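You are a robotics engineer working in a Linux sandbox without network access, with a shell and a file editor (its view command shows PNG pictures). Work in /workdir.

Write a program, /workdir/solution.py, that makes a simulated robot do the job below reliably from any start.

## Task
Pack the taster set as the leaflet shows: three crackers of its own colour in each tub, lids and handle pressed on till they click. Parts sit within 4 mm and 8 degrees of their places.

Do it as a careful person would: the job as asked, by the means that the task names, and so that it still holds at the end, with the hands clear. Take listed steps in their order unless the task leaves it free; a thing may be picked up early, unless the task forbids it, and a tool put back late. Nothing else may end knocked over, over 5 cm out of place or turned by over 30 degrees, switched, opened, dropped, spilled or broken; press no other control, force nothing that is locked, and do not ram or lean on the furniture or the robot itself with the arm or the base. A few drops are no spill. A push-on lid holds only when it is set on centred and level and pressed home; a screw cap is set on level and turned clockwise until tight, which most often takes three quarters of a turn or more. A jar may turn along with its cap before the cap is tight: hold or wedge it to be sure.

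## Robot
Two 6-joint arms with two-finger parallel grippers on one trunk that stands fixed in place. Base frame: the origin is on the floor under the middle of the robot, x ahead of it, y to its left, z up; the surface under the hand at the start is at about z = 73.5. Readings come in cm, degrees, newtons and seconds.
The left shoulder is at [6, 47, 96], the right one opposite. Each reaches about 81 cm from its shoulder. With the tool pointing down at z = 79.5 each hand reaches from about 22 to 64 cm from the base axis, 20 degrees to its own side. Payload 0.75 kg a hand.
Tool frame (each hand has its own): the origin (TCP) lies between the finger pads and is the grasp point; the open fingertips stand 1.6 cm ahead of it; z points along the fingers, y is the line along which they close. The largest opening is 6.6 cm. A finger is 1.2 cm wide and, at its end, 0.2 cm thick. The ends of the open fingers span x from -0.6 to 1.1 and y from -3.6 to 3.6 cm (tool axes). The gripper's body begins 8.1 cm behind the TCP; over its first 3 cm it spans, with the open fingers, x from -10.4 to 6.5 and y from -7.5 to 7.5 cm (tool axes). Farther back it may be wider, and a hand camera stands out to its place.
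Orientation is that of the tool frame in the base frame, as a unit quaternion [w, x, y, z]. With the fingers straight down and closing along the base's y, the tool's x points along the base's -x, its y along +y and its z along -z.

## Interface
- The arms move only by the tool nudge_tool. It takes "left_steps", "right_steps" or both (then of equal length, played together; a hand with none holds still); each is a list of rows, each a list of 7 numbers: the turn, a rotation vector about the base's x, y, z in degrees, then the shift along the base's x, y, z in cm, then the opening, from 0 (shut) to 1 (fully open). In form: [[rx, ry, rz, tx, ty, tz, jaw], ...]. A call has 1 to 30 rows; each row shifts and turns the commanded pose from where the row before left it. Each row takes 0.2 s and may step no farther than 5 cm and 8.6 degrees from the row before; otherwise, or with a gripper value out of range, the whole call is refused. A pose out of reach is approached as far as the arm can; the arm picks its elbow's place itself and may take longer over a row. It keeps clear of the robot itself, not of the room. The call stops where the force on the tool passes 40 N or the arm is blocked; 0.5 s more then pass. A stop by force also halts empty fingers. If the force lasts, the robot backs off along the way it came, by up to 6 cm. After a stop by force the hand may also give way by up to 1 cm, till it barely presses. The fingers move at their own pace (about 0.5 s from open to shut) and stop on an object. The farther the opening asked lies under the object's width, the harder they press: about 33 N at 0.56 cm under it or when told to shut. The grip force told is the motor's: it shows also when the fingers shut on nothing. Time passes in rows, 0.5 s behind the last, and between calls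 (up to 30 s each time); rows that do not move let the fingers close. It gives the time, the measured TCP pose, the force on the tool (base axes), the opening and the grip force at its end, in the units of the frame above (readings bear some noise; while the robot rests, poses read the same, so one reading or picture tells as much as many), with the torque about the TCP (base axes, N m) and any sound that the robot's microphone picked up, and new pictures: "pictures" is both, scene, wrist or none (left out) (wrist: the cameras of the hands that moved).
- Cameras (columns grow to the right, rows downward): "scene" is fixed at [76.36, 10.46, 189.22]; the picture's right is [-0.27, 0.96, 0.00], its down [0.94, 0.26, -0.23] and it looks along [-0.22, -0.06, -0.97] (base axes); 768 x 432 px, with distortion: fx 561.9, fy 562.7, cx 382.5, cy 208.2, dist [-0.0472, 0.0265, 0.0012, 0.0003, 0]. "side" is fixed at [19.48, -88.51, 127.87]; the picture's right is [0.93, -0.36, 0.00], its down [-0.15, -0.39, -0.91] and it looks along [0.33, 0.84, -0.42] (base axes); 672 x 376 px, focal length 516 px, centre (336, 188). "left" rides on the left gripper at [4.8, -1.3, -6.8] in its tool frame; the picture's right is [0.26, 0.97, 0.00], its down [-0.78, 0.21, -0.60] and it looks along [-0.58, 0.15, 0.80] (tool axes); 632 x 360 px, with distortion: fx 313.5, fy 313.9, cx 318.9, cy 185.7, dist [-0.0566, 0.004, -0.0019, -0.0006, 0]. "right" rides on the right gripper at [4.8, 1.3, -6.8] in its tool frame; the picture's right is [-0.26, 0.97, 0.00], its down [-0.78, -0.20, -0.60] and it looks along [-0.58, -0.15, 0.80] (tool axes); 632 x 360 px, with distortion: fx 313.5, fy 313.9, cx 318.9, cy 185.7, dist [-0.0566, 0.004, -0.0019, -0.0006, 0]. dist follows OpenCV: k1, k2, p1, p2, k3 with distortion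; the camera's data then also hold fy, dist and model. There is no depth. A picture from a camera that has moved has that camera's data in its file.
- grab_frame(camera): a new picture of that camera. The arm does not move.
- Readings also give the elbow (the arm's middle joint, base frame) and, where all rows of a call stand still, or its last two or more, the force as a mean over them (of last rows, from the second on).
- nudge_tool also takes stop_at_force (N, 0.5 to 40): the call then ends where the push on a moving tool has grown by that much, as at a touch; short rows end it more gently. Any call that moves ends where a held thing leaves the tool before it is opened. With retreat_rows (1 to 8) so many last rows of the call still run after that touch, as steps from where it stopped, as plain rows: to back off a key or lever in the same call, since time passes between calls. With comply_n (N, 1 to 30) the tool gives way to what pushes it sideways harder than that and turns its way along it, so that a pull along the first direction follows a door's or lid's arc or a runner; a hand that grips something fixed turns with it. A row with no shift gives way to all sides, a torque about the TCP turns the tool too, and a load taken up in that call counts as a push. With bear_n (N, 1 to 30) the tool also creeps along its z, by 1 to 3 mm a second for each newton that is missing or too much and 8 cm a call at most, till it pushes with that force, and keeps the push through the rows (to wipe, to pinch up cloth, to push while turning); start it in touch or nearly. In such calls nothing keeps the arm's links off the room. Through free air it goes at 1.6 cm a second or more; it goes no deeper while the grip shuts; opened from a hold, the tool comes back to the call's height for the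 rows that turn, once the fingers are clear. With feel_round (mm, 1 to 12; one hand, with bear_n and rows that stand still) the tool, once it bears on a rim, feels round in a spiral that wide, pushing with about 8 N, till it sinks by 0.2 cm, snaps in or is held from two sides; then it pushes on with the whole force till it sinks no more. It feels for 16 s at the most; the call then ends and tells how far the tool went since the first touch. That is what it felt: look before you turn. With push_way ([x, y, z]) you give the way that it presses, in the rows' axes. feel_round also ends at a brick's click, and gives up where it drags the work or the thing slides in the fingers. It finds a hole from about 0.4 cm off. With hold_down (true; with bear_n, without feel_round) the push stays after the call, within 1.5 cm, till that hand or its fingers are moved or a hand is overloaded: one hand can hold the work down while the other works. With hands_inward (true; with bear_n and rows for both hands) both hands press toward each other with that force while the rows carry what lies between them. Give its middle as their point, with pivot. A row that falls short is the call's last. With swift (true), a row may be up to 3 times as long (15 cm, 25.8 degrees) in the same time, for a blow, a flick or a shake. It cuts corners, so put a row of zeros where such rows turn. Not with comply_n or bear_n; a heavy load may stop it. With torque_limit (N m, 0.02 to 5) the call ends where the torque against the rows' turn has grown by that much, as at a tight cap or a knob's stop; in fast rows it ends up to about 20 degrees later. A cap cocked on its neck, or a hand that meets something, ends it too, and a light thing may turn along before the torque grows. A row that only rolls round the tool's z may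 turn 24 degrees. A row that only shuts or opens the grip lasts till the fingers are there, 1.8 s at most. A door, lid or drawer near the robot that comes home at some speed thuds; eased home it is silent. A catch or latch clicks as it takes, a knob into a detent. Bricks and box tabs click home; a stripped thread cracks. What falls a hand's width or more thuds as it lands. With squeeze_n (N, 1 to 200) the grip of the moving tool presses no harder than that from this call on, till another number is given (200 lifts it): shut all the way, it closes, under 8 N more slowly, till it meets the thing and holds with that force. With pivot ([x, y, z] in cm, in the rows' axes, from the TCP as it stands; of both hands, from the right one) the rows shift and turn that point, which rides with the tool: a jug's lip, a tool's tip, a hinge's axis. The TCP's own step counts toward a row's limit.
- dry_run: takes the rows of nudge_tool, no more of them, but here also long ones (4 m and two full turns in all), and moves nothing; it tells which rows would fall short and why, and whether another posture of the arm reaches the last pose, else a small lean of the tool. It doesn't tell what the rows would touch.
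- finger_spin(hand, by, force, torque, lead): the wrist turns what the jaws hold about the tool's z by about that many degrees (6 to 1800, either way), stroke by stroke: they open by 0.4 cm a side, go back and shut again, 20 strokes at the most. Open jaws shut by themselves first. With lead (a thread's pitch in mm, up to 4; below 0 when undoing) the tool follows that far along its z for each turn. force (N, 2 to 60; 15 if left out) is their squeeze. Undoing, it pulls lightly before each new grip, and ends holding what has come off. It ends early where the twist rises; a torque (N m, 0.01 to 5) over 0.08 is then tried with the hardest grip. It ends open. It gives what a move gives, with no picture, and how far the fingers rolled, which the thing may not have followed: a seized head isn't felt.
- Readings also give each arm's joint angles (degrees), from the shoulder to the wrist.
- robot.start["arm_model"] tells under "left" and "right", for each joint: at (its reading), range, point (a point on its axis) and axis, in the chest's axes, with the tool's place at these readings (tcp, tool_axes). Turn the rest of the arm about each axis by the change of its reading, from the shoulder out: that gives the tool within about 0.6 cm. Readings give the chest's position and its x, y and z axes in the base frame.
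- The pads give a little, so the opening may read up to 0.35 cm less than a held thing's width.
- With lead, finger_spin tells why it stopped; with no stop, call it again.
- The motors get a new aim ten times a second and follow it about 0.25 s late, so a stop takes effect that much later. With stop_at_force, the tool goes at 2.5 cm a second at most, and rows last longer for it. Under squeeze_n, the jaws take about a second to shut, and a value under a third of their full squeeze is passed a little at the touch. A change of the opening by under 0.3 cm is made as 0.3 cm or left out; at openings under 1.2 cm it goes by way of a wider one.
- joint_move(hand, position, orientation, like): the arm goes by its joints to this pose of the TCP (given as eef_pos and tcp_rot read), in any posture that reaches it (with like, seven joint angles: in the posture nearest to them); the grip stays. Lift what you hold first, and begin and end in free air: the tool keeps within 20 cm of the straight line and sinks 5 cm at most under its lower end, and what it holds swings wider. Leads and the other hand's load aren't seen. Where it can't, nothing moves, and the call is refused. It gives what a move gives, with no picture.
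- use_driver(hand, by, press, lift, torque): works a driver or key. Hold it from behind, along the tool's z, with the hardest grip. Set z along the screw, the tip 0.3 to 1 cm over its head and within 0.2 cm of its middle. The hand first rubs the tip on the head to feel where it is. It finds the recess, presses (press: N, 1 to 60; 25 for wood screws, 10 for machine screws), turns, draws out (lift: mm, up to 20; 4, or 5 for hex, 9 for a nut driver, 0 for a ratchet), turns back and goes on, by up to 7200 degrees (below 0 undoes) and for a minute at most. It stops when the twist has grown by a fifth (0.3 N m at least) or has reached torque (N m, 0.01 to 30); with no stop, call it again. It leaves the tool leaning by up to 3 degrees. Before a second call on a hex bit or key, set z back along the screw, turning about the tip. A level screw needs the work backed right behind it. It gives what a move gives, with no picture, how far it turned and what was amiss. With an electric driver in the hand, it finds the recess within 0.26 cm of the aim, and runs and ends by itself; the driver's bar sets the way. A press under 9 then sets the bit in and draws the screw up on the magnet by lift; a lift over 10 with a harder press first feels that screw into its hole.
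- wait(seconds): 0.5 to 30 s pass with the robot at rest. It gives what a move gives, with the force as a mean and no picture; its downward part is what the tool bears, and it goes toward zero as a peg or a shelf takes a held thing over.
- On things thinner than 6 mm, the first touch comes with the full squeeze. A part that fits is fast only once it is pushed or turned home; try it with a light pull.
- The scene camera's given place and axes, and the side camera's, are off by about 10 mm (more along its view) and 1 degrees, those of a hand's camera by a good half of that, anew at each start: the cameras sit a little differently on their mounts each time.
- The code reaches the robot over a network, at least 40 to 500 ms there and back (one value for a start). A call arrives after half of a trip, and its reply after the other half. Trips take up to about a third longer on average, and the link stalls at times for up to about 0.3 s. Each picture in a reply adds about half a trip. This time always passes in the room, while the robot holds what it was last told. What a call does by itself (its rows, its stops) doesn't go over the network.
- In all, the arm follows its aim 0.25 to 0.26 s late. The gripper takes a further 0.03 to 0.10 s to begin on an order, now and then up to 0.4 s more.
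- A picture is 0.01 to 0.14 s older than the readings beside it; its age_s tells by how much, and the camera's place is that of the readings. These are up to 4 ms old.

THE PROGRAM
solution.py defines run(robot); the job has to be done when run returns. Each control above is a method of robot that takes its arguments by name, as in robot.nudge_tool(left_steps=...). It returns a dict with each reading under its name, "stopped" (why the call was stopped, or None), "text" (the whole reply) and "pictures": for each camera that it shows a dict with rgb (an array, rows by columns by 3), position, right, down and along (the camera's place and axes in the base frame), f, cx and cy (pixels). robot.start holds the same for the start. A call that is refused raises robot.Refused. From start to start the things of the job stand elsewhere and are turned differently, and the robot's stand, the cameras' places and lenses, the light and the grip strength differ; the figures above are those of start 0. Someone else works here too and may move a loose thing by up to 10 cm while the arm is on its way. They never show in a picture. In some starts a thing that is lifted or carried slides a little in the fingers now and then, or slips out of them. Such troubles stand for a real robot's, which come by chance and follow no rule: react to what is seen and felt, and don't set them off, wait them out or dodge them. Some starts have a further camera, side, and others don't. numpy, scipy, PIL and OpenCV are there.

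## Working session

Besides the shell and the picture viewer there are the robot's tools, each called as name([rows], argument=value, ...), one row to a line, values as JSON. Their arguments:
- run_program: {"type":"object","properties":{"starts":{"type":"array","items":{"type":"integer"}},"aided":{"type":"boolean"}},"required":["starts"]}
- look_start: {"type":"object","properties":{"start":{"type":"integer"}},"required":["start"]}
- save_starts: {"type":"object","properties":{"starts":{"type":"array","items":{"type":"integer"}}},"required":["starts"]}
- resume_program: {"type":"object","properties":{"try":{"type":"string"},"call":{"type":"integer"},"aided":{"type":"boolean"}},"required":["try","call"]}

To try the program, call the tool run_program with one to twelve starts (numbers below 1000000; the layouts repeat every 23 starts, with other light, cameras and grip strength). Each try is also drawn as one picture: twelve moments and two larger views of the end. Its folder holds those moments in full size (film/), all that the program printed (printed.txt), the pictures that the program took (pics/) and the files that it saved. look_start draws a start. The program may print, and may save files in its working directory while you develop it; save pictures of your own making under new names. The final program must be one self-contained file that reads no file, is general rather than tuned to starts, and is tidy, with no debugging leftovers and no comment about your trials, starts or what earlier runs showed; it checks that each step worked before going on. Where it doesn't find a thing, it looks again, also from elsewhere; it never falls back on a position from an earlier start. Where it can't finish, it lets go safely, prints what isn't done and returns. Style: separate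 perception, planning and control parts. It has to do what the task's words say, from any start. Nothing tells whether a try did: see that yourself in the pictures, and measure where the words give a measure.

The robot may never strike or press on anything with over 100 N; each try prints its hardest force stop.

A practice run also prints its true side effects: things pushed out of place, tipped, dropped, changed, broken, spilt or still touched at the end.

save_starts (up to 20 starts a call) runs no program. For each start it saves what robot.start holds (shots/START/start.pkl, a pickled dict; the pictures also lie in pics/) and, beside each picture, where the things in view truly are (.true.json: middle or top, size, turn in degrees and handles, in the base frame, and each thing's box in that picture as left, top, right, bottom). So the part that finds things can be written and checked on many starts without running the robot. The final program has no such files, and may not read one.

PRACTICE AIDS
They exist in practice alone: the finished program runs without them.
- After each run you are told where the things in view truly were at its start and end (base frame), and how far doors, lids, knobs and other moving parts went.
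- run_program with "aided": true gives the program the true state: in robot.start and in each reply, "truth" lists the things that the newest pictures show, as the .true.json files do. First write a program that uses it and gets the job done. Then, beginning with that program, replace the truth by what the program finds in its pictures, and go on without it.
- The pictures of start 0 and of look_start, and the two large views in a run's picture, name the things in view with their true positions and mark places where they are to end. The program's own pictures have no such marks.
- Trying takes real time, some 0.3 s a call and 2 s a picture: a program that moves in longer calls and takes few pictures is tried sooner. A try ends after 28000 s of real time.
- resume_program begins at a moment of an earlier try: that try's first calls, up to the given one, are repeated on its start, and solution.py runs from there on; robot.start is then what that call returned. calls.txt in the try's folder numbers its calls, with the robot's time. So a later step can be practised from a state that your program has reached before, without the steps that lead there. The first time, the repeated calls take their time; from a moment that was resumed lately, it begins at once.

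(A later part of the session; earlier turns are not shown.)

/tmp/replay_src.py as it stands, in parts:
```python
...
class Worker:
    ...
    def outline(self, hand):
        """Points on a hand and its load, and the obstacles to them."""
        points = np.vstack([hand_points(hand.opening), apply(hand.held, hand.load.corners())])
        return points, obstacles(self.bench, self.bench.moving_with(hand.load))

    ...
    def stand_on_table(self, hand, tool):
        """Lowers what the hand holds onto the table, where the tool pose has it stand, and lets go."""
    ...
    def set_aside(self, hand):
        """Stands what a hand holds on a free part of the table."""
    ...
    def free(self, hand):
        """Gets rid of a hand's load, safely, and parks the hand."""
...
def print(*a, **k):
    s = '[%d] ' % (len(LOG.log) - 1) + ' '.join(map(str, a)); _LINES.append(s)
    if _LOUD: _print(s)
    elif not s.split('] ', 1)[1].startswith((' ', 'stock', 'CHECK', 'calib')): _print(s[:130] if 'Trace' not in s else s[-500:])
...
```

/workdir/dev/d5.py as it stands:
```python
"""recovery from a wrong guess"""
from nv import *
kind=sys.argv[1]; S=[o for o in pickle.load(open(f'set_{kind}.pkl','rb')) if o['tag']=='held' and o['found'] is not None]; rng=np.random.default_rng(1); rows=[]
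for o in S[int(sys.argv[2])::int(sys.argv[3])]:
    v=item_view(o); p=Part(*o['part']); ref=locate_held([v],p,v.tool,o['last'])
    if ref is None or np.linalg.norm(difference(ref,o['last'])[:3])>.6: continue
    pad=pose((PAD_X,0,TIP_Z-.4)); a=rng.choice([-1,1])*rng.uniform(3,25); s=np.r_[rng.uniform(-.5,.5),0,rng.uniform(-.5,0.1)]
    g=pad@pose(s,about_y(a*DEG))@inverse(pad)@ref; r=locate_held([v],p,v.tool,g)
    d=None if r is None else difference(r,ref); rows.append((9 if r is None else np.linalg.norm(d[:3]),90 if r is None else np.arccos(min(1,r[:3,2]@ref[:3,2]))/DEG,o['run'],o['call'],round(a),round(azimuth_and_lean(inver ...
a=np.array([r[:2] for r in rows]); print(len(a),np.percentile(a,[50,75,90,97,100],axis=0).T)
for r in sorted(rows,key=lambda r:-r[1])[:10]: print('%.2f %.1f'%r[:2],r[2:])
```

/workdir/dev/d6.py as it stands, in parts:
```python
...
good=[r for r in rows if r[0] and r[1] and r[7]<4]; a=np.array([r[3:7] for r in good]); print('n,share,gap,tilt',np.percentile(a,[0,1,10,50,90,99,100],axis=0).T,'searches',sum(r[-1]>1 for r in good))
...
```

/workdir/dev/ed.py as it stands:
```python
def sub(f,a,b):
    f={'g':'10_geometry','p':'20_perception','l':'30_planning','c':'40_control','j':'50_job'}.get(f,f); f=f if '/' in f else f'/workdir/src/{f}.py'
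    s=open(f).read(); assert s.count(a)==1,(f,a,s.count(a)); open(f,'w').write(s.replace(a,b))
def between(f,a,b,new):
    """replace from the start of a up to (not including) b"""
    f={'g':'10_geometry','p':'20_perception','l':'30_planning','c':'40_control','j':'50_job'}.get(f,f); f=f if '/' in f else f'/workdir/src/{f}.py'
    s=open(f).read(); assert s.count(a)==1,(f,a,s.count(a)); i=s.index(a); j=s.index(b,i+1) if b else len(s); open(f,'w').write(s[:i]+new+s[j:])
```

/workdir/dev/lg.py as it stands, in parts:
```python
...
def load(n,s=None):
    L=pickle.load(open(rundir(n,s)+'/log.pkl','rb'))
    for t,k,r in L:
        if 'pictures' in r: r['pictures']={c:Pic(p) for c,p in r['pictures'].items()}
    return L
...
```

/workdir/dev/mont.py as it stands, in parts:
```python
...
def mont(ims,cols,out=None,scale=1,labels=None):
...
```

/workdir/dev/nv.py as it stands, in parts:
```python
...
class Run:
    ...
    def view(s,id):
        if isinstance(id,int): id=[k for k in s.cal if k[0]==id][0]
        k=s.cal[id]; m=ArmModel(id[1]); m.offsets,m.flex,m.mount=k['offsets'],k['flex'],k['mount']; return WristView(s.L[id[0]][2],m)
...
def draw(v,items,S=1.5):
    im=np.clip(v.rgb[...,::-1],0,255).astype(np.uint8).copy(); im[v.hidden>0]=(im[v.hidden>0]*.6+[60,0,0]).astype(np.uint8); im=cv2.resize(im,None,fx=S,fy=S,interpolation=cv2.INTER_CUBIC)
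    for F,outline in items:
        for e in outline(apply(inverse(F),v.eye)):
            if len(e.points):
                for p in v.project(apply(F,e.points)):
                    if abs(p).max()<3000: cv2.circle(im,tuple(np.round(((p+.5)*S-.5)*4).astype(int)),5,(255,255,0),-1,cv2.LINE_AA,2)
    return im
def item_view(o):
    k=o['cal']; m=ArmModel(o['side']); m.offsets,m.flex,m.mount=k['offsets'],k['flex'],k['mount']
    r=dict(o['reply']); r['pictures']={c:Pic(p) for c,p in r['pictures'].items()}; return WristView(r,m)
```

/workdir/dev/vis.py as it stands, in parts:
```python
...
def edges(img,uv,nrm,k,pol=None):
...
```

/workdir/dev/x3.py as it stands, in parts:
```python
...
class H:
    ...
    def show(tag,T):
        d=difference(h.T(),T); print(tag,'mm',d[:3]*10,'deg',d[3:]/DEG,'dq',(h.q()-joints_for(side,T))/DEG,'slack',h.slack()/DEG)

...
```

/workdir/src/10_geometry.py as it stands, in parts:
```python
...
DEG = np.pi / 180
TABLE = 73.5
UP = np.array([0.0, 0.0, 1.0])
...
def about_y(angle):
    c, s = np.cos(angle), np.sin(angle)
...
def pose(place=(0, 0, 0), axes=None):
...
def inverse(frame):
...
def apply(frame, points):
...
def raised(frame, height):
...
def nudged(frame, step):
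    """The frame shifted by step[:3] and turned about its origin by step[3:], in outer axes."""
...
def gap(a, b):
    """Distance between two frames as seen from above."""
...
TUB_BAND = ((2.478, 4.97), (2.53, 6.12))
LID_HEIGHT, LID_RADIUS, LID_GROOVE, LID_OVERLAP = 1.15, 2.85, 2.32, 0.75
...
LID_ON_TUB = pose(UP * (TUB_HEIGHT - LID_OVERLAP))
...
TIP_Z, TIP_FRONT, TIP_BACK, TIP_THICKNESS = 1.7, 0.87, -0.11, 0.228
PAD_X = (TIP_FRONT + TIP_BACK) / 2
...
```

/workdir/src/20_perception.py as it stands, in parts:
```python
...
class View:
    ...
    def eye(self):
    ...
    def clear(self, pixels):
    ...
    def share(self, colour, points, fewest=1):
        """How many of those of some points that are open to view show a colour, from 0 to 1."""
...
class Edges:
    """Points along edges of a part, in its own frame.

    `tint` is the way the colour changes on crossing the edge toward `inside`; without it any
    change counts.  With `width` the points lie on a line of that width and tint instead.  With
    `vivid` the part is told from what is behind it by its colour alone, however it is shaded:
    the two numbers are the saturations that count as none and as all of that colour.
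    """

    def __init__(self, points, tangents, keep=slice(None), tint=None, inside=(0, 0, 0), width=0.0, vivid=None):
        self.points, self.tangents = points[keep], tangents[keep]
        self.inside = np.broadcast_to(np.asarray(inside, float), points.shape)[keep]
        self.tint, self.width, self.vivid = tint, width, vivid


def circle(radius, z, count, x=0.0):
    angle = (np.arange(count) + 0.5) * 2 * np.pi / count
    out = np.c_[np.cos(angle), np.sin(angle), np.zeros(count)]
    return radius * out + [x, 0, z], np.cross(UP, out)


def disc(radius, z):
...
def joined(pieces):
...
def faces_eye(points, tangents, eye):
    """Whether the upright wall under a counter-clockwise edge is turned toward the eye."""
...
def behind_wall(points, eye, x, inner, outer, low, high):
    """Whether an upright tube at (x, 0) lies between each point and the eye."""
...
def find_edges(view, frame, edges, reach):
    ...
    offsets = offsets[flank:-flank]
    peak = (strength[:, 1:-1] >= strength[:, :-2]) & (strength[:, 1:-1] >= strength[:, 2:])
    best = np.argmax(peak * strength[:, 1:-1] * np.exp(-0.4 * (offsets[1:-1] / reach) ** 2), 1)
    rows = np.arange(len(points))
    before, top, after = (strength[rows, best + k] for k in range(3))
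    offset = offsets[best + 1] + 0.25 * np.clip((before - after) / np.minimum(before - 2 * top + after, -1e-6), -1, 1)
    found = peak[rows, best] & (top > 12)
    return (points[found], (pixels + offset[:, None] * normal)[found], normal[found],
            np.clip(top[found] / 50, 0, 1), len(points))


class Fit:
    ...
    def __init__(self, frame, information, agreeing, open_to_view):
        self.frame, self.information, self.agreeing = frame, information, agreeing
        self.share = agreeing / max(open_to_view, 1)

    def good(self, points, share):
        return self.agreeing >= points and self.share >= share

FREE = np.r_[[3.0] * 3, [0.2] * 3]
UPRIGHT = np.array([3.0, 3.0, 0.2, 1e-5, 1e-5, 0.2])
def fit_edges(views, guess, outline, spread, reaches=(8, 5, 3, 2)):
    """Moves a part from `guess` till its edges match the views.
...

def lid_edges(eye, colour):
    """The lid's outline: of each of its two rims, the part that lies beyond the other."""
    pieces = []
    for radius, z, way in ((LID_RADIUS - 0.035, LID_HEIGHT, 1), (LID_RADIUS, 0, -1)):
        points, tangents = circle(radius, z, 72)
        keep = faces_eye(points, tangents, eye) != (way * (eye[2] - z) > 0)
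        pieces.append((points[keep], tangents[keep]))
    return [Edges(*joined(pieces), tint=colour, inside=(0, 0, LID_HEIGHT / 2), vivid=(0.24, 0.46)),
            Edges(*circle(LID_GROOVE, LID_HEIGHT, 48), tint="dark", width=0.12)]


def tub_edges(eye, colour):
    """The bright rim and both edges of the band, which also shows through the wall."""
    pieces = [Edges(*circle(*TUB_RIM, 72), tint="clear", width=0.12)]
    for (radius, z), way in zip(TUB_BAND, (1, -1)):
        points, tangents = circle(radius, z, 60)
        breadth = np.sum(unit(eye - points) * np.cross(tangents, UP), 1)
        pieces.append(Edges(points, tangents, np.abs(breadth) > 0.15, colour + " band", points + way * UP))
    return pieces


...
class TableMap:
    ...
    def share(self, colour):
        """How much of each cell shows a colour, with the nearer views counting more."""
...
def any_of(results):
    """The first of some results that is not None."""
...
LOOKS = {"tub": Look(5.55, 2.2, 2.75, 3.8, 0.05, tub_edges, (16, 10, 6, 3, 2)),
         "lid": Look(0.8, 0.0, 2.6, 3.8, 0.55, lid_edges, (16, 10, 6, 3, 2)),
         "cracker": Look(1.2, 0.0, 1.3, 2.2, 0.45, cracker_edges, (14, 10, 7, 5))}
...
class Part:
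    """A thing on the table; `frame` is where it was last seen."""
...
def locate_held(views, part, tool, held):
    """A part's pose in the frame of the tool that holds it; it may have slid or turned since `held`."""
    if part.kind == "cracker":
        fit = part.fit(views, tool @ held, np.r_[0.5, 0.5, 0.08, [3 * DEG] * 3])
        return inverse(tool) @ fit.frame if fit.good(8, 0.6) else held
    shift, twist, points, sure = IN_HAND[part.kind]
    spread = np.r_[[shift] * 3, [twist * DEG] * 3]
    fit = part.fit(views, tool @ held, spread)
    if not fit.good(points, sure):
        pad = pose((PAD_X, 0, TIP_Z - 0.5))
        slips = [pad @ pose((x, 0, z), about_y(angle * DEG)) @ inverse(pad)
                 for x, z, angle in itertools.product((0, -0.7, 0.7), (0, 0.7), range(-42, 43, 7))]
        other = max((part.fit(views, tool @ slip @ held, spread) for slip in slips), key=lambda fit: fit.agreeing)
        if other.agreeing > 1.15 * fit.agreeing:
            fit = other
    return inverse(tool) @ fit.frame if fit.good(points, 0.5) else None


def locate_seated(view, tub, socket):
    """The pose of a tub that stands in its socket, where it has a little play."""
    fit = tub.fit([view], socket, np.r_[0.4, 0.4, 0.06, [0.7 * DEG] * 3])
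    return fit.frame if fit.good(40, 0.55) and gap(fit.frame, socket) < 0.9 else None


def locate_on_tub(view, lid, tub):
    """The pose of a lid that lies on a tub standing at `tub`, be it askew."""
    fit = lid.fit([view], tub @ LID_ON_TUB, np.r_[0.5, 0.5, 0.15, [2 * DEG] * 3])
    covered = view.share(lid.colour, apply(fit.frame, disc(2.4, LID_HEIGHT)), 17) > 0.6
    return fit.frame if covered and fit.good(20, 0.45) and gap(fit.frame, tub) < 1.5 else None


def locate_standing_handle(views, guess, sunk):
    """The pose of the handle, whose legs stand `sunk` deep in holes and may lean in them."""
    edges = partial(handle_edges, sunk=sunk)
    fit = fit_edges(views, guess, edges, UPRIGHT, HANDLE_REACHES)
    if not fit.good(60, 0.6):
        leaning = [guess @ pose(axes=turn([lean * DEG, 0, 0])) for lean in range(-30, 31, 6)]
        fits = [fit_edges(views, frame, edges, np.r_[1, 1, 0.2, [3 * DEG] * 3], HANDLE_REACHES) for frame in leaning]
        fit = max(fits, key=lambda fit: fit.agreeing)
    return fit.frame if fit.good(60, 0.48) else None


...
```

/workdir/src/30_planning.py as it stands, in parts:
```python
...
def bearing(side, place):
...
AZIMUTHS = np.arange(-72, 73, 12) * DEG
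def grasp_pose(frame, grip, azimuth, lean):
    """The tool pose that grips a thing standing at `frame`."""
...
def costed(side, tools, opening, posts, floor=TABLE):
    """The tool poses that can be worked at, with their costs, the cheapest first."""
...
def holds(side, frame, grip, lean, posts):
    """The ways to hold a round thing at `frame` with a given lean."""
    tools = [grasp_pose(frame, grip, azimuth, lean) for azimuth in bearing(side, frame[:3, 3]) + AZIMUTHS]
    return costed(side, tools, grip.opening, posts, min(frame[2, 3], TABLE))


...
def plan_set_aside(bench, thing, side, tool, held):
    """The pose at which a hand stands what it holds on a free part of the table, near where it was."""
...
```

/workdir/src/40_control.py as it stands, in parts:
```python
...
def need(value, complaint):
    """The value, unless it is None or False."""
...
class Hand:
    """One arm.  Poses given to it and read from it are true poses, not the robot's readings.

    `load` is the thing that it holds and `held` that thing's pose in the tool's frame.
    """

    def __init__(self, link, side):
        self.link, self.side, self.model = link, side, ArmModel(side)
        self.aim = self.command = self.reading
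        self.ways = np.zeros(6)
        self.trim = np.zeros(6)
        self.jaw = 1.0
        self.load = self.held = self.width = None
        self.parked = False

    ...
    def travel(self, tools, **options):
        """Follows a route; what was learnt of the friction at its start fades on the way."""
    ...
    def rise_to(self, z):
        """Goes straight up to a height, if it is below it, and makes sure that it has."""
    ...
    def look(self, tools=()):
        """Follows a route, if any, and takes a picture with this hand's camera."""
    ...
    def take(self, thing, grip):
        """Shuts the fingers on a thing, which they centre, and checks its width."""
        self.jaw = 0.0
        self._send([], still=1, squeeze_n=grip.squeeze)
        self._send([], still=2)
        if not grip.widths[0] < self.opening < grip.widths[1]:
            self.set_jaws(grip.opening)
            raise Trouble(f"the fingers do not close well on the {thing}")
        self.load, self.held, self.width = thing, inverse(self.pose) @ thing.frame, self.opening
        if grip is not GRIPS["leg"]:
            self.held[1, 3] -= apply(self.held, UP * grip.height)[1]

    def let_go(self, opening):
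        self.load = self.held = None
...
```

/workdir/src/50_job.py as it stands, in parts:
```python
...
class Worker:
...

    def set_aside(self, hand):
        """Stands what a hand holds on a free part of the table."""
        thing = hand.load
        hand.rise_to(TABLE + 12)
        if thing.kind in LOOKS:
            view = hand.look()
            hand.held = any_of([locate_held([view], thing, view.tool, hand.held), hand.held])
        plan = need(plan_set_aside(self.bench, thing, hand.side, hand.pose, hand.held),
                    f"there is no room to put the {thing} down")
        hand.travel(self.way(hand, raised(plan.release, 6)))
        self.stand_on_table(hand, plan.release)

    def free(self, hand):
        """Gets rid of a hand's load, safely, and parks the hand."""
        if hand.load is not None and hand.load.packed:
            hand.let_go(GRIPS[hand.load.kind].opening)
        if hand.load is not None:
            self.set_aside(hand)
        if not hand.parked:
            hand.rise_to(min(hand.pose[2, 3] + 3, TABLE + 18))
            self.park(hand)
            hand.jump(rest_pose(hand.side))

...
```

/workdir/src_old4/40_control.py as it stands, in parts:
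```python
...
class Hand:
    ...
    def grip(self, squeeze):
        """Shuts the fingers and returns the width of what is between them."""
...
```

```bash
cd /workdir/dev; python - <<'E'
from ed import *
between('p','    `tint` is the way the colour changes','def circle(','''    `tint` is the way the colour changes on crossing the edge toward `inside`; without it any
    change counts.  With `width` the points lie on a line of that width and tint instead.  With
    `vivid` the part is told from what is behind it by its colour alone, however it is shaded:
    the two numbers are the saturations that count as none and as all of that colour.  A `faint`
    edge is not missed where it does not show.
    """

    def __init__(self, points, tangents, keep=slice(None), tint=None, inside=(0, 0, 0), width=0.0, vivid=None,
                 faint=False):
        self.points, self.tangents = points[keep], tangents[keep]
        self.inside = np.broadcast_to(np.asarray(inside, float), points.shape)[keep]
        self.tint, self.width, self.vivid, self.faint = tint, width, vivid, faint


''')
sub('p','np.clip(top[found] / 50, 0, 1), len(points))','np.clip(top[found] / 50, 0, 1), found.sum() if edges.faint else len(points))')
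sub('p','tint="dark", width=0.12)]','tint="dark", width=0.12, faint=True)]')
E
python d3.py | cut -c1-250; python d4.py | head -6; python d5.py lid 0 3 | head -6; python d6.py > /tmp/d6.txt; cut -c1-150 /tmp/d6.txt | sed 's/np.float64//g; s/np\.//g'
```

```text
first 169 move [0.09 0.21 0.51 1.86] deg [ 0.72  1.12  2.98 22.93] n [62.   65.36 71.8  79.  ] share [0.75 0.78 0.83 0.88] searches 2 mean [-0.05  0.01  0.04 -0.09 -0.52  0.  ]
later 199 move [0.04 0.1  0.31 0.49] deg [0.41 1.05 2.51 5.2 ] n [49.   50.96 68.   81.  ] share [0.68 0.7  0.79 0.9 ] searches 6 mean [-0.   -0.    0.    0.15 -0.04 -0.06]
('038_707096', 347, 'red', True) 1.86 22.9 86 0.89 79 [  0.44   0.09  -0.52  -5.68 -22.19  -1.02]
('036_640002', 319, 'red', True) 0.62 0.9 76 0.85 1 [ 0.2   0.04  0.54 -0.66  0.36  0.42]
('026_3156', 361, 'orange', False) 0.49 2.5 80 0.82 1 [ 0.06  0.01  0.36 -0.14  2.47  0.01]
('031_234567', 291, 'orange', True) 0.45 3.0 74 0.81 1 [ 0.06  0.    0.29 -0.16  2.96  0.08]
('036_680016', 259, 'red', True) 0.45 3.0 74 0.82 1 [ 0.08  0.02  0.28 -0.13  3.    0.07]
('026_4014', 322, 'red', False) 0.44 1.7 83 0.90 1 [-0.03  0.01  0.36 -0.17 -1.67  0.01]
('026_4014', 268, 'green', True) 0.43 2.8 80 0.87 1 [ 0.04  0.02  0.28 -0.23  2.8   0.08]
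('026_3156', 358, 'orange', True) 0.42 2.7 73 0.83 1 [-0.08  0.    0.27 -0.14  2.69  0.01]
('026_10832', 267, 'red', True) 0.41 1.9 80 0.96 1 [-0.07  0.01  0.31  0.02  1.92 -0.02]
('031_86868', 300, 'orange', True) 0.40 0.7 75 0.87 1 [-0.32  0.01  0.23 -0.01 -0.67  0.01]
('031_53535', 264, 'green', False) 0.31 5.2 83 0.98 1 [-0.06  0.02 -0.02  0.61 -5.16 -0.25]
('036_550091', 258, 'red', True) 0.30 1.0 80 0.86 1 [-0.28  0.02  0.1   0.29 -0.9  -0.1 ]
('026_7422', 259, 'green', True) 0.30 0.9 77 0.90 1 [-0.27  0.01  0.04 -0.53 -0.6   0.34]
('033_430019', 279, 'orange', True) 0.29 1.3 82 0.89 1 [-0.25  0.01  0.12  0.1  -1.25 -0.04]
[('026_3156', 418, 63, np.float64(0.68)), ('031_42424', 304, 52, np.float64(0.69)), ('031_234567', 323, 56, np.float64(0.7)), ('026_9126', 299, 68, np.float64(0.74)), ('034_530079', 346, 69, np.float64(0.74)), ('038_700005', 300, 67, np.float64(0.74)
True grasp mean [ 0.14 -0.01 -0.1 ] sd [0.11 0.07 0.09] norm [0.19 0.32 0.56 0.79] tilt [ 0.36  0.85  3.33 22.18]
True old mean [ 0.11 -0.01 -0.07] sd [0.06 0.07 0.06] norm [0.16 0.24 0.3  0.35] tilt [0.45 0.98 1.69 2.32]
True new mean [ 0.1  -0.   -0.06] sd [0.06 0.08 0.05] norm [0.15 0.23 0.29 0.34] tilt [0.41 0.84 1.14 1.23]
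False grasp mean [ 0.13 -0.01 -0.1 ] sd [0.12 0.07 0.13] norm [0.19 0.38 0.74 0.76] tilt [ 0.36  0.98  6.68 22.56]
False old mean [ 0.07 -0.01 -0.05] sd [0.2  0.08 0.15] norm [0.17 0.28 1.14 1.21] tilt [0.55 1.53 8.69 9.4 ]
False new mean [ 0.09  0.01 -0.06] sd [0.06 0.07 0.07] norm [0.14 0.22 0.31 0.36] tilt [0.44 0.83 1.37 1.75]
120 [[ 0.01  0.02  0.04  0.08  0.72]
 [ 0.17  0.29  0.51  3.88 54.61]]
0.72 54.6 ('031_86868', 306, 17, 40)
0.69 48.8 ('033_440025', 275, 22, 40)
0.15 4.7 ('031_31337', 332, 16, 0)
0.02 4.1 ('038_707096', 348, -9, -22)
Counter({(True_, True, True): 326, (False, False, False): 166, (True_, False, True): 7, (True_, True, False): 4, (True_, False, False): 2}
n,share,gap,tilt [[ 34.    45.    58.    77.    98.   106.75 111.  ]
 [  0.46   0.49   0.57   0.76   0.91   0.99   1.  ]
 [  0.01   0.02   0.05   0.14   0.32   0.64   0.69]
 [  0.1    0.1    0.3    0.7    2.45   6.5    6.8 ]] searches 0
(True_, False, False, 28, (0.97), (0.1), (0.6), 0, '026_3156', 331, 'green', 1)
(True_, False, True, 25, (0.37), (0.22), (1.9), 0, '033_510067', 358, 'green', 1)
(True_, False, True, 42, (0.45), (0.48), (2.9), 0, '036_550091', 359, 'orange', 1)
(True_, False, True, 34, (0.4), (0.56), (2.5), 0, '036_660014', 369, 'orange', 1)
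(True_, False, True, 39, (0.41), (0.39), (1.9), 0, '038_700005', 374, 'orange', 1)
(True_, False, True, 42, (0.45), (0.57), (1.4), 19, '038_707096', 313, 'red', 1)
(True_, True, False, 39, (0.48), (1.11), (2.6), 22, '038_707096', 338, 'red', 1)
(True_, True, True, 56, (0.61), (1.38), (2.1), 22, '038_707096', 340, 'red', 1)
(True_, False, True, 21, (0.23), (0.78), (0.7), 22, '038_707096', 341, 'red', 1)
(True_, False, True, 18, (0.2), (0.09), (0.8), 22, '038_707096', 343, 'red', 1)
(True_, True, True, 45, (0.48), (0.62), (1.6), 19, '038_710135', 369, 'red', 1)
(True_, True, False, 45, (0.48), (1.36), (1.3), 22, '038_710135', 393, 'red', 1)
(True_, False, False, 57, (0.58), (1.53), (3.7), 22, '038_710135', 395, 'red', 1)
table [[ 0.    0.    0.04  0.15  0.19]
 [ 0.81  0.85  0.97  1.    1.  ]
 [-0.14 -0.08 -0.02  0.06  0.17]
 [-0.04 -0.03 -0.    0.04  0.07]
 [-0.07 -0.03  0.03  0.12  0.14]]
```

```bash
cd /workdir/dev; cat > d8.py <<'E'
from nv import *
S=[o for o in pickle.load(open('set_lid.pkl','rb')) if o['tag']=='held' and (o['run'],o['call']) in [('031_86868',306),('033_440025',275)]]
FITS=[]
_fe=G['fit_edges']
def fe(*a,**k): r=_fe(*a,**k); FITS.append(r); return r
G['fit_edges']=fe
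ims=[]
for o in S:
    v=item_view(o); p=Part(*o['part']); FITS.clear(); ref=locate_held([v],p,v.tool,o['last']); print('ref',FITS[0].agreeing,FITS[0].share)
    pad=pose((PAD_X,0,TIP_Z-.4)); g=pad@pose((0,0,0),about_y(20*DEG))@inverse(pad)@ref; FITS.clear(); r=locate_held([v],p,v.tool,g)
    for f in [FITS[0]]+sorted(FITS,key=lambda f:-f.agreeing)[:30:3]: print(f.agreeing,round(f.share,2),round(np.arccos(min(1,(inverse(v.tool)@f.frame)[:3,2]@ref[:3,2]))/DEG))
    for F in (ref,r): ims.append(draw(v,[(v.tool@F,partial(lid_edges,colour=p.colour))],1.1))
mont(ims,2,'/workdir/v/a.png',1)
E
python d8.py
```

```text
ref 49 0.7424242424242424
14 0.23 20
60 0.68 55
56 0.67 51
54 0.81 2
51 0.77 2
49 0.74 0
48 0.73 0
46 0.56 58
44 0.56 5
40 0.43 6
39 0.51 6
ref 50 0.78125
20 0.3 18
62 0.69 49
58 0.72 48
55 0.62 51
51 0.78 0
49 0.57 52
47 0.66 2
45 0.61 2
44 0.49 14
41 0.51 2
40 0.42 29
```

View /workdir/v/a.png

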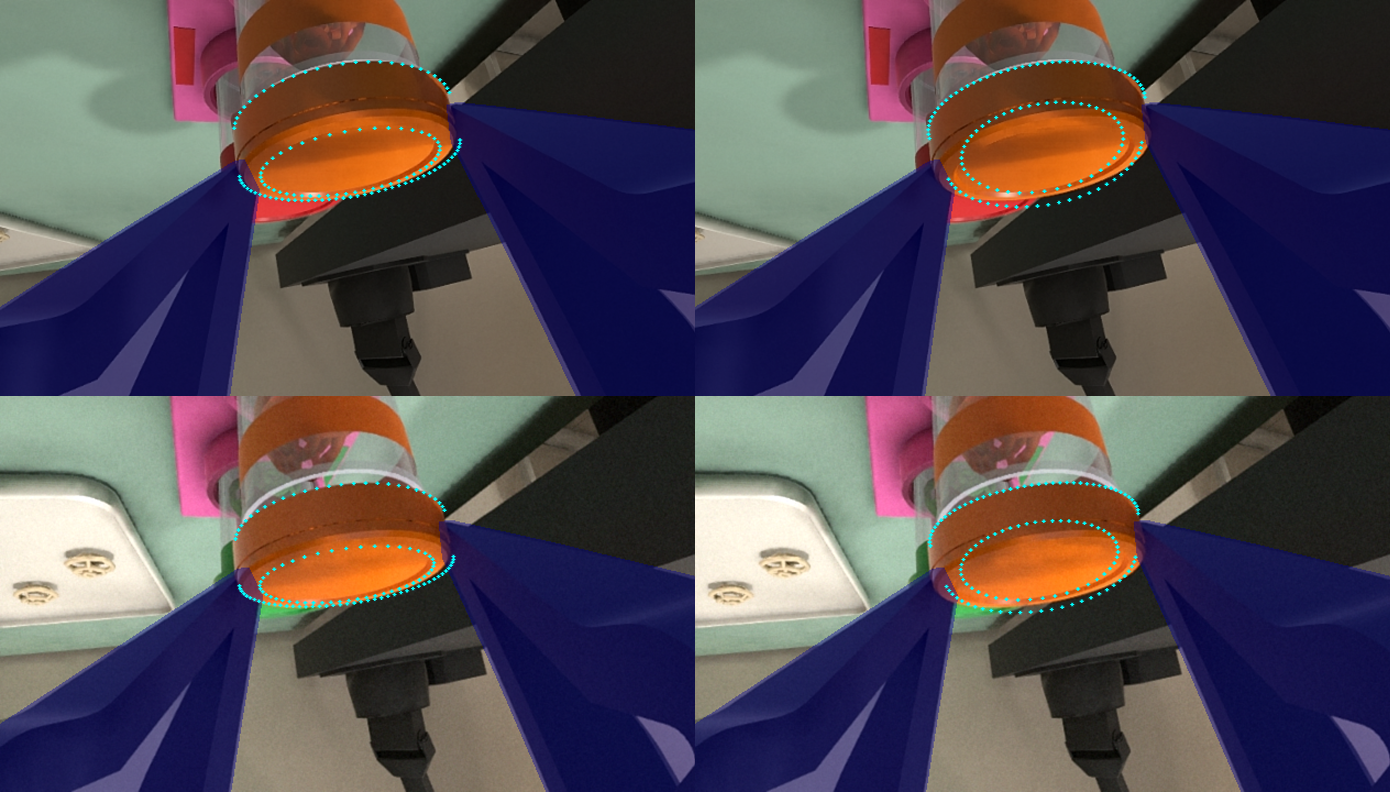

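```bash
cd /workdir/dev; python d5.py tub 0 4 | head -5; python - <<'E'
from ed import *
sub('p','''            Edges(*circle(LID_GROOVE, LID_HEIGHT, 48), tint="dark", width=0.12, faint=True)]''','''            Edges(*circle(LID_GROOVE, LID_HEIGHT, 48), np.full(48, eye[2] > LID_HEIGHT), "dark", width=0.12, faint=True)]''')
sub('p','''        self.share = agreeing / max(open_to_view, 1)
''','''        self.share = agreeing / max(open_to_view, 1)
        self.merit = agreeing * self.share
''')
sub('p','''        other = max((part.fit(views, tool @ slip @ held, spread) for slip in slips), key=lambda fit: fit.agreeing)
        if other.agreeing > 1.15 * fit.agreeing:
            fit = other
''','''        fit = best_fit(fit, [part.fit(views, tool @ slip @ held, spread) for slip in slips])
''')
sub('p','''FREE = np.r_[[3.0] * 3, [0.2] * 3]''','''def best_fit(expected, others):
    """The expected fit, unless another one is clearly better."""
    other = max(others, key=lambda fit: fit.merit)
    return other if other.merit > 1.3 * expected.merit else expected


FREE = np.r_[[3.0] * 3, [0.2] * 3]''')
between('p','def locate_on_tub(','def locate_standing_handle(','''def locate_on_tub(view, lid, tub):
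    """The pose of a lid that lies on a tub standing at `tub`, be it perched on one side of the rim."""
    seat = tub @ LID_ON_TUB
    fit = lid.fit([view], seat, np.r_[0.5, 0.5, 0.15, [2 * DEG] * 3])
    if not fit.good(20, 0.75) and view.share(lid.colour, apply(seat, disc(2.4, LID_HEIGHT)), 17) > 0.3:
        perches = [nudged(seat, np.r_[aside * way + 0.4 * UP, lean * DEG * axis])
                   for way, axis in zip(*circle(1, 0, 8)) for aside, lean in ((0.7, -10), (1.4, -20), (1.4, 20))]
        fit = best_fit(fit, [lid.fit([view], perch, np.r_[0.5, 0.5, 0.25, [5 * DEG] * 3]) for perch in perches])
    covered = view.share(lid.colour, apply(fit.frame, disc(2.4, LID_HEIGHT)), 17) > 0.6
    return fit.frame if covered and fit.good(20, 0.45) and gap(fit.frame, tub) < 2.5 else None


''')
E
python d5.py tub 0 4 | head -5; python d5.py lid 0 2 | head -6; python d6.py > /tmp/d6.txt; cut -c1-150 /tmp/d6.txt | sed 's/np.float64//g; s/np\.//g'
```

```text
131 [[ 0.    0.01  0.01  0.03  0.52]
 [ 0.02  0.03  0.09  0.23 10.19]]
0.52 10.2 ('031_42424', 81, 14, 4)
0.11 2.1 ('031_234567', 88, 16, -1)
0.04 0.4 ('031_345678', 56, -10, 0)
131 [[0.   0.01 0.01 0.02 0.05]
 [0.02 0.03 0.06 0.15 0.36]]
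0.04 0.4 ('031_345678', 56, -10, 0)
0.05 0.3 ('036_630019', 91, 13, -1)
0.02 0.2 ('038_710135', 88, 15, 4)
181 [[0.01 0.02 0.03 0.05 0.08]
 [0.14 0.24 0.37 0.64 3.47]]
0.07 3.5 ('038_707096', 351, 15, -23)
0.05 0.9 ('036_630019', 307, 20, 0)
0.08 0.8 ('036_660014', 259, -6, 19)
0.05 0.7 ('034_560097', 458, -13, 23)
Counter({(True_, True, True): 333, (False, False, False): 166, (True_, True, False): 5, (True_, False, False): 1})
n,share,gap,tilt [[ 42.    53.    63.9   78.    98.   106.71 111.  ]
 [  0.53   0.58   0.62   0.76   0.91   0.99   1.  ]
 [  0.01   0.02   0.05   0.15   0.49   0.8    1.07]
 [  0.1    0.1    0.3    0.8   10.5   16.03  21.2 ]] searches 155
(True_, False, False, 28, (0.97), (0.1), (0.6), 0, '026_3156', 331, 'green', 1)
(True_, True, True, 110, (0.92), (1.08), (19.5), 19, '038_707096', 313, 'red', 25)
(True_, True, False, 50, (0.67), (1.05), (18.4), 22, '038_707096', 338, 'red', 25)
(True_, True, True, 108, (0.92), (1.31), (22.1), 22, '038_707096', 340, 'red', 25)
(True_, True, True, 112, (0.93), (1.53), (21.2), 22, '038_707096', 341, 'red', 25)
(True_, True, True, 91, (0.89), (1.47), (21.8), 22, '038_707096', 343, 'red', 25)
(True_, True, True, 114, (0.95), (1.03), (18.9), 19, '038_710135', 369, 'red', 25)
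(True_, True, False, 93, (0.88), (1.33), (22.1), 22, '038_710135', 393, 'red', 25)
(True_, True, False, 118, (0.98), (1.51), (22.7), 22, '038_710135', 395, 'red', 25)
table [[ 0.    0.    0.04  0.15  0.19]
 [ 0.81  0.85  0.97  1.    1.  ]
 [-0.14 -0.08 -0.02  0.06  0.17]
 [-0.04 -0.03 -0.    0.04  0.07]
 [-0.07 -0.03  0.03  0.12  0.14]]
```

```bash
cd /workdir/dev; python - <<'E'
from ed import *
between('p','def lid_edges(','def tub_edges(','''def lid_edges(eye, colour, on_tub=False):
    """The lid's groove and its outline: of each of its two rims, the part that lies beyond the other.

    On a tub, the band that shows from under the lid is of one colour with it and adds to the outline.
    """
    (band_radius, low), (_, high) = np.array(TUB_BAND) - (0, LID_ON_TUB[2, 3])
    pieces = []
    for radius, z, way in ((LID_RADIUS - 0.035, LID_HEIGHT, 1), (LID_RADIUS, 0, -1)):
        points, tangents = circle(radius, z, 72)
        keep = faces_eye(points, tangents, eye) != (way * (eye[2] - z) > 0)
        if on_tub:
            keep &= ~behind_wall(2 * points - eye, eye, 0, 0, band_radius + 0.1, low, high)
        pieces.append((points[keep], tangents[keep]))
    if on_tub:
        points, tangents = circle(band_radius, low, 60)
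        keep = faces_eye(points, tangents, eye) & ~behind_wall(points, eye, 0, 0, LID_RADIUS + 0.05, 0, LID_HEIGHT)
        pieces.append((points[keep], tangents[keep]))
    groove = circle(LID_GROOVE, LID_HEIGHT, 48)
    return [Edges(*joined(pieces), tint=colour, inside=(0, 0, LID_HEIGHT / 2), vivid=(0.24, 0.46)),
            Edges(*groove, np.full(48, eye[2] > LID_HEIGHT), "dark", width=0.12, faint=True)]


''')
sub('p','''    fit = lid.fit([view], seat, np.r_[0.5, 0.5, 0.15, [2 * DEG] * 3])
''','''    edges = partial(lid_edges, colour=lid.colour, on_tub=True)
    fit = fit_edges([view], seat, edges, np.r_[0.5, 0.5, 0.15, [2 * DEG] * 3], LOOKS["lid"].reaches)
''')
E
cat >> d6.py <<'E'
for r in sorted(good,key=lambda r:-r[6])[:10]: print('worst tilt',r)
for r in sorted(good,key=lambda r:r[4])[:10]: print('worst share',r)
E
python d6.py > /tmp/d6.txt; cut -c1-150 /tmp/d6.txt | sed 's/np.float64//g; s/np\.//g'
```

```text
Counter({(True_, True, True): 333, (False, False, False): 166, (True_, True, False): 5, (True_, False, False): 1})
n,share,gap,tilt [[ 37.    54.16  74.    90.   104.   109.71 115.  ]
 [  0.6    0.65   0.75   0.89   0.97   1.     1.  ]
 [  0.01   0.02   0.05   0.13   0.27   0.5    0.78]
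 [  0.1    0.13   0.4    0.8    1.9    2.77   3.  ]] searches 33
(True_, False, False, 28, (0.97), (0.1), (0.6), 0, '026_3156', 331, 'green', 1)
(True_, True, True, 110, (0.92), (1.08), (19.5), 19, '038_707096', 313, 'red', 25)
(True_, True, False, 50, (0.67), (1.05), (18.4), 22, '038_707096', 338, 'red', 25)
(True_, True, True, 108, (0.92), (1.31), (22.1), 22, '038_707096', 340, 'red', 25)
(True_, True, True, 112, (0.93), (1.53), (21.2), 22, '038_707096', 341, 'red', 25)
(True_, True, True, 91, (0.89), (1.47), (21.8), 22, '038_707096', 343, 'red', 25)
(True_, True, True, 114, (0.95), (1.03), (18.9), 19, '038_710135', 369, 'red', 25)
(True_, True, False, 93, (0.88), (1.33), (22.1), 22, '038_710135', 393, 'red', 25)
(True_, True, False, 118, (0.98), (1.51), (22.7), 22, '038_710135', 395, 'red', 25)
table [[ 0.    0.    0.04  0.15  0.19]
 [ 0.81  0.85  0.97  1.    1.  ]
 [-0.14 -0.08 -0.02  0.06  0.17]
 [-0.04 -0.03 -0.    0.04  0.07]
 [-0.07 -0.03  0.03  0.12  0.14]]
worst tilt (True_, True, True, 98, (0.9), (0.07), (3.0), 0, '031_64646', 334, 'red', 1)
worst tilt (True_, True, True, 76, (0.71), (0.3), (3.0), 0, '033_430019', 355, 'green', 25)
worst tilt (True_, True, True, 93, (0.87), (0.04), (2.9), 0, '033_420013', 327, 'red', 1)
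worst tilt (True_, True, True, 104, (0.93), (0.04), (2.8), 0, '036_610007', 291, 'orange', 1)
worst tilt (True_, True, True, 96, (0.9), (0.03), (2.7), 0, '031_123456', 287, 'orange', 1)
worst tilt (True_, True, True, 83, (0.81), (0.14), (2.7), 0, '031_75757', 309, 'red', 1)
worst tilt (True_, True, True, 106, (0.95), (0.2), (2.6), 0, '038_701018', 305, 'orange', 1)
worst tilt (True_, True, True, 66, (0.64), (0.13), (2.5), 0, '031_31337', 392, 'green', 25)
worst tilt (True_, True, True, 66, (0.65), (0.14), (2.4), 0, '031_345678', 371, 'green', 25)
worst tilt (True_, True, True, 98, (0.92), (0.07), (2.4), 0, '033_400001', 315, 'red', 1)
worst share (True_, True, True, 60, (0.6), (0.12), (1.2), 0, '031_345678', 371, 'orange', 25)
worst share (True_, True, True, 67, (0.63), (0.02), (0.6), 0, '033_410007', 353, 'orange', 25)
worst share (True_, True, True, 66, (0.64), (0.13), (2.5), 0, '031_31337', 392, 'green', 25)
worst share (True_, True, True, 66, (0.65), (0.14), (2.4), 0, '031_345678', 371, 'green', 25)
worst share (True_, True, True, 71, (0.66), (0.12), (0.8), 0, '033_470043', 353, 'orange', 25)
worst share (True_, True, True, 72, (0.69), (0.08), (1.3), 0, '031_86868', 310, 'orange', 25)
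worst share (True_, True, True, 75, (0.69), (0.26), (0.6), 0, '031_86868', 376, 'orange', 25)
worst share (True_, True, True, 74, (0.7), (0.27), (0.7), 0, '033_430019', 355, 'orange', 25)
worst share (True_, True, True, 75, (0.7), (0.07), (0.3), 0, '034_540085', 535, 'orange', 25)
worst share (True_, True, True, 73, (0.71), (0.19), (1.4), 0, '031_123456', 364, 'green', 25)
```

```bash
cd /workdir/dev; python - <<'E'
from ed import *
sub('p','''    return fit.frame if fit.good(40, 0.55) and gap(fit.frame, socket) < 0.9 else None''','''    return fit.frame if (fit.good(40, 0.55) or fit.good(24, 0.85)) and gap(fit.frame, socket) < 0.9 else None''')
sub('l','''    """The ways to hold a round thing at `frame` with a given lean."""
    tools = [grasp_pose(frame, grip, azimuth, lean) for azimuth in bearing(side, frame[:3, 3]) + AZIMUTHS]
    return costed(side, tools, grip.opening, posts, min(frame[2, 3], TABLE))
''','''    """The ways to hold a round thing at `frame` with a given lean.  A tilted one is taken by its level sides."""
    tools = [grasp_pose(frame, grip, azimuth, lean) for azimuth in bearing(side, frame[:3, 3]) + AZIMUTHS]
    tools = [tool for tool in tools if abs(tool[:3, 1] @ frame[:3, 2]) < np.sin(10 * DEG)]
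    return costed(side, tools, grip.opening, posts, min(frame[2, 3], TABLE))
''')
sub('c','''    `load` is the thing that it holds and `held` that thing's pose in the tool's frame.
''','''    `load` is the thing that it holds and `held` that thing's pose in the tool's frame; `gripped` is
    that pose as it was when the fingers shut.
''')
sub('c','self.load = self.held = self.width = None','self.load = self.held = self.gripped = self.width = None')
sub('c','''            self.held[1, 3] -= apply(self.held, UP * grip.height)[1]
''','''            self.held[1, 3] -= apply(self.held, UP * grip.height)[1]
        self.gripped = self.held
''')
between('j','    def set_aside(self, hand):','    def free(self','''    def set_aside(self, hand):
        """Stands what a hand holds on a free part of the table, as it is seen to hang or else as it was gripped."""
        thing = hand.load
        hand.rise_to(TABLE + 12)
        if thing.kind in LOOKS:
            view = hand.look()
            hand.held = any_of([locate_held([view], thing, view.tool, hand.held), hand.held])
        plan = plan_set_aside(self.bench, thing, hand.side, hand.pose, hand.held)
        if plan is None:
            hand.held = hand.gripped
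            plan = plan_set_aside(self.bench, thing, hand.side, hand.pose, hand.held)
        need(plan, f"there is no room to put the {thing} down")
        hand.travel(self.way(hand, raised(plan.release, 6)))
        self.stand_on_table(hand, plan.release)

''')
E
cd ../runs; for r in 037_start700005 037_start701018 037_start705070; do echo == $r; cat $r/printed.txt; ls $r; ls $r/pics | wc -l; done; sed -n 1,5p 037_start700005/calls.txt | cut -c1-300
```

```text
== 037_start700005
Packing the green tub: the green tub is not where it was.
The taster set is packed.
calls.txt
film
film.png
pics
printed.txt
solution.py
266
== 037_start701018
Packing the green tub: the carrier is not where it was.
The taster set is packed.
calls.txt
film
film.png
pics
printed.txt
solution.py
266
== 037_start705070
Packing the green lid: there is no way to put the green lid in its place.
Taking stock: there is no room to put the green lid down.
Taking stock: there is no room to put the green lid down.
Taking stock: there is no room to put the green lid down.
Taking stock: there is no room to put the green lid down.
Clearing the right hand: there is no room to put the green lid down.
Clearing the right hand: there is no room to put the green lid down.
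Clearing the right hand: there is no room to put the green lid down.
Clearing the right hand: there is no room to put the green lid down.
Not done. Not packed: green lid, orange lid, red lid, pink handle.
calls.txt
film
film.png
pics
printed.txt
solution.py
218
1 1.7 s joint_move
2 3.9 s joint_move
3 4.1 s grab_frame
4 9.4 s nudge_tool
5 11.1 s nudge_tool
```

```bash
cd /workdir/runs; ls 037_start700005/pics | head -80 | tr '\n' ' '; echo; sed -n 25,75p 037_start700005/calls.txt | tr '\n' ';'; echo;  ls 037_start701018/pics | grep -v json | head -50 | tr '\n' ' '; echo; sed -n 25,85p 037_start701018/calls.txt | tr '\n' ';'; cat 037_start700005/pics/030*.json
```

```text
000_left.json 000_left.png 000_right.json 000_right.png 000_scene.json 000_scene.png 000_side.json 000_side.png 003_scene.json 003_scene.png 004_left.json 004_left.png 006_left.json 006_left.png 007_left.json 007_left.png 008_left.json 008_left.png 010_left.json 010_left.png 011_left.json 011_left.png 013_left.json 013_left.png 014_left.json 014_left.png 015_left.json 015_left.png 018_right.json 018_right.png 020_right.json 020_right.png 021_right.json 021_right.png 022_right.json 022_right.png 024_right.json 024_right.png 025_right.json 025_right.png 027_right.json 027_right.png 028_right.json 028_right.png 029_right.json 029_right.png 031_right.json 031_right.png 032_right.json 032_right.png 035_left.json 035_left.png 039_left.json 039_left.png 051_left.json 051_left.png 052_left.json 052_left.png 053_left.json 053_left.png 055_left.json 055_left.png 058_right.json 058_right.png 059_right.json 059_right.png 061_right.json 061_right.png 062_right.json 062_right.png 065_right.json 065_right.png 070_right.json 070_right.png 074_right.json 074_right.png 077_right.json 077_right.png 079_right.json 079_right.png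 
25 70.8 s nudge_tool;26 75.2 s nudge_tool;27 78.3 s nudge_tool;28 80.3 s nudge_tool;29 81.2 s nudge_tool;30 83.6 s nudge_tool;31 84.9 s nudge_tool;32 86.1 s nudge_tool;33 92.9 s nudge_tool;34 93.9 s nudge_tool;35 95.6 s nudge_tool;36 97.2 s nudge_tool;37 99.2 s nudge_tool;38 102.2 s nudge_tool;39 103.7 s nudge_tool;40 106.3 s nudge_tool;41 109.7 s nudge_tool;42 112.9 s nudge_tool;43 116.7 s nudge_tool;44 119.5 s nudge_tool;45 122.8 s nudge_tool;46 126.5 s nudge_tool;47 128.4 s nudge_tool;48 129.4 s nudge_tool;49 131.1 s nudge_tool;50 133.3 s nudge_tool;51 134.4 s nudge_tool;52 138.0 s nudge_tool;53 139.6 s nudge_tool;54 141.3 s nudge_tool;55 142.3 s nudge_tool;56 143.8 s nudge_tool;57 145.1 s nudge_tool;58 146.1 s nudge_tool;59 147.6 s nudge_tool;60 149.2 s nudge_tool;61 154.2 s nudge_tool;62 156.1 s nudge_tool;63 157.0 s nudge_tool;64 158.7 s nudge_tool;65 159.7 s nudge_tool;66 161.8 s nudge_tool;67 163.5 s nudge_tool;68 167.7 s nudge_tool;69 170.5 s nudge_tool;70 172.3 s nudge_tool;71 174.1 s nudge_tool;72 175.0 s nudge_tool;73 176.5 s nudge_tool;74 177.9 s nudge_tool;75 178.8 s nudge_tool;
000_left.png 000_right.png 000_scene.png 000_side.png 003_scene.png 004_left.png 005_left.png 007_left.png 008_left.png 010_left.png 011_left.png 013_left.png 014_left.png 015_left.png 018_right.png 020_right.png 021_right.png 022_right.png 024_right.png 025_right.png 027_right.png 028_right.png 029_right.png 031_right.png 032_right.png 035_left.png 040_left.png 042_left.png 043_left.png 044_left.png 047_right.png 048_right.png 050_right.png 051_right.png 052_right.png 054_right.png 057_left.png 059_right.png 063_left.png 065_left.png 076_left.png 078_left.png 079_left.png 080_left.png 083_right.png 084_right.png 085_right.png 087_right.png 089_right.png 095_right.png 
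25 71.8 s nudge_tool;26 75.8 s nudge_tool;27 77.8 s nudge_tool;28 81.5 s nudge_tool;29 82.4 s joint_move;30 84.7 s nudge_tool;31 86.9 s nudge_tool;32 89.5 s nudge_tool;33 91.4 s nudge_tool;34 93.0 s nudge_tool;35 95.3 s nudge_tool;36 97.7 s nudge_tool;37 99.9 s nudge_tool;38 102.0 s nudge_tool;39 103.9 s nudge_tool;40 105.8 s nudge_tool;41 109.4 s nudge_tool;42 112.3 s nudge_tool;43 115.1 s nudge_tool;44 119.4 s nudge_tool;45 129.9 s nudge_tool;46 133.6 s nudge_tool;47 135.4 s nudge_tool;48 136.3 s nudge_tool;49 137.9 s nudge_tool;50 138.8 s nudge_tool;51 139.9 s nudge_tool;52 141.0 s nudge_tool;53 145.9 s nudge_tool;54 147.6 s nudge_tool;55 149.1 s nudge_tool;56 150.6 s nudge_tool;57 153.7 s nudge_tool;58 155.1 s nudge_tool;59 157.8 s nudge_tool;60 161.1 s nudge_tool;61 164.4 s nudge_tool;62 168.2 s nudge_tool;63 170.8 s nudge_tool;64 174.2 s nudge_tool;65 178.4 s nudge_tool;66 180.2 s nudge_tool;67 181.1 s nudge_tool;68 182.7 s nudge_tool;69 183.6 s nudge_tool;70 185.7 s nudge_tool;71 186.7 s nudge_tool;72 190.2 s nudge_tool;73 191.6 s nudge_tool;74 193.3 s nudge_tool;75 195.0 s nudge_tool;76 195.8 s nudge_tool;77 197.2 s nudge_tool;78 198.5 s nudge_tool;79 199.4 s nudge_tool;80 200.6 s nudge_tool;81 202.1 s nudge_tool;82 206.7 s nudge_tool;83 208.5 s nudge_tool;84 209.3 s nudge_tool;85 211.0 s nudge_tool;cat: '037_start700005/pics/030*.json': No such file or directory
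```

```bash
cd /workdir/dev; python - <<'E'
from nv import *
import glob
def pic(run,n): return cv2.imread(glob.glob(f'/workdir/runs/{run}/pics/{n:03d}_*.png')[0])
a=[('037_start700005',n) for n in (27,32,35,39,51,52)]+[('037_start701018',n) for n in (32,35,40,42,43,44)]
mont([pic(*x) if x[1] else None for x in a],3,'/workdir/v/a.png',0.8,[f'{r[9:]} {n}' for r,n in a])
E
ls ../runs/037_start700005/pics | grep png | sed -n 40,75p | tr '\n' ' '; ls ../runs/037_start701018/pics | grep png | sed -n 50,75p | tr '\n' ' '
```

```text
079_right.png 081_right.png 083_right.png 089_right.png 094_right.png 098_right.png 100_right.png 101_right.png 106_left.png 107_left.png 108_left.png 110_left.png 112_right.png 113_right.png 114_right.png 116_right.png 117_right.png 118_right.png 120_left.png 123_right.png 124_right.png 127_right.png 131_right.png 135_right.png 138_right.png 140_right.png 143_left.png 145_left.png 149_left.png 153_left.png 158_left.png 159_left.png 164_left.png 168_left.png 173_left.png 178_left.png 095_right.png 100_right.png 103_right.png 105_right.png 106_right.png 109_right.png 114_right.png 118_right.png 121_right.png 123_right.png 124_right.png 127_right.png 132_right.png 137_right.png 140_right.png 143_right.png 145_left.png 148_left.png 156_left.png 161_left.png 166_left.png 167_left.png 170_left.png 175_left.png 178_left.png 184_left.png 
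```

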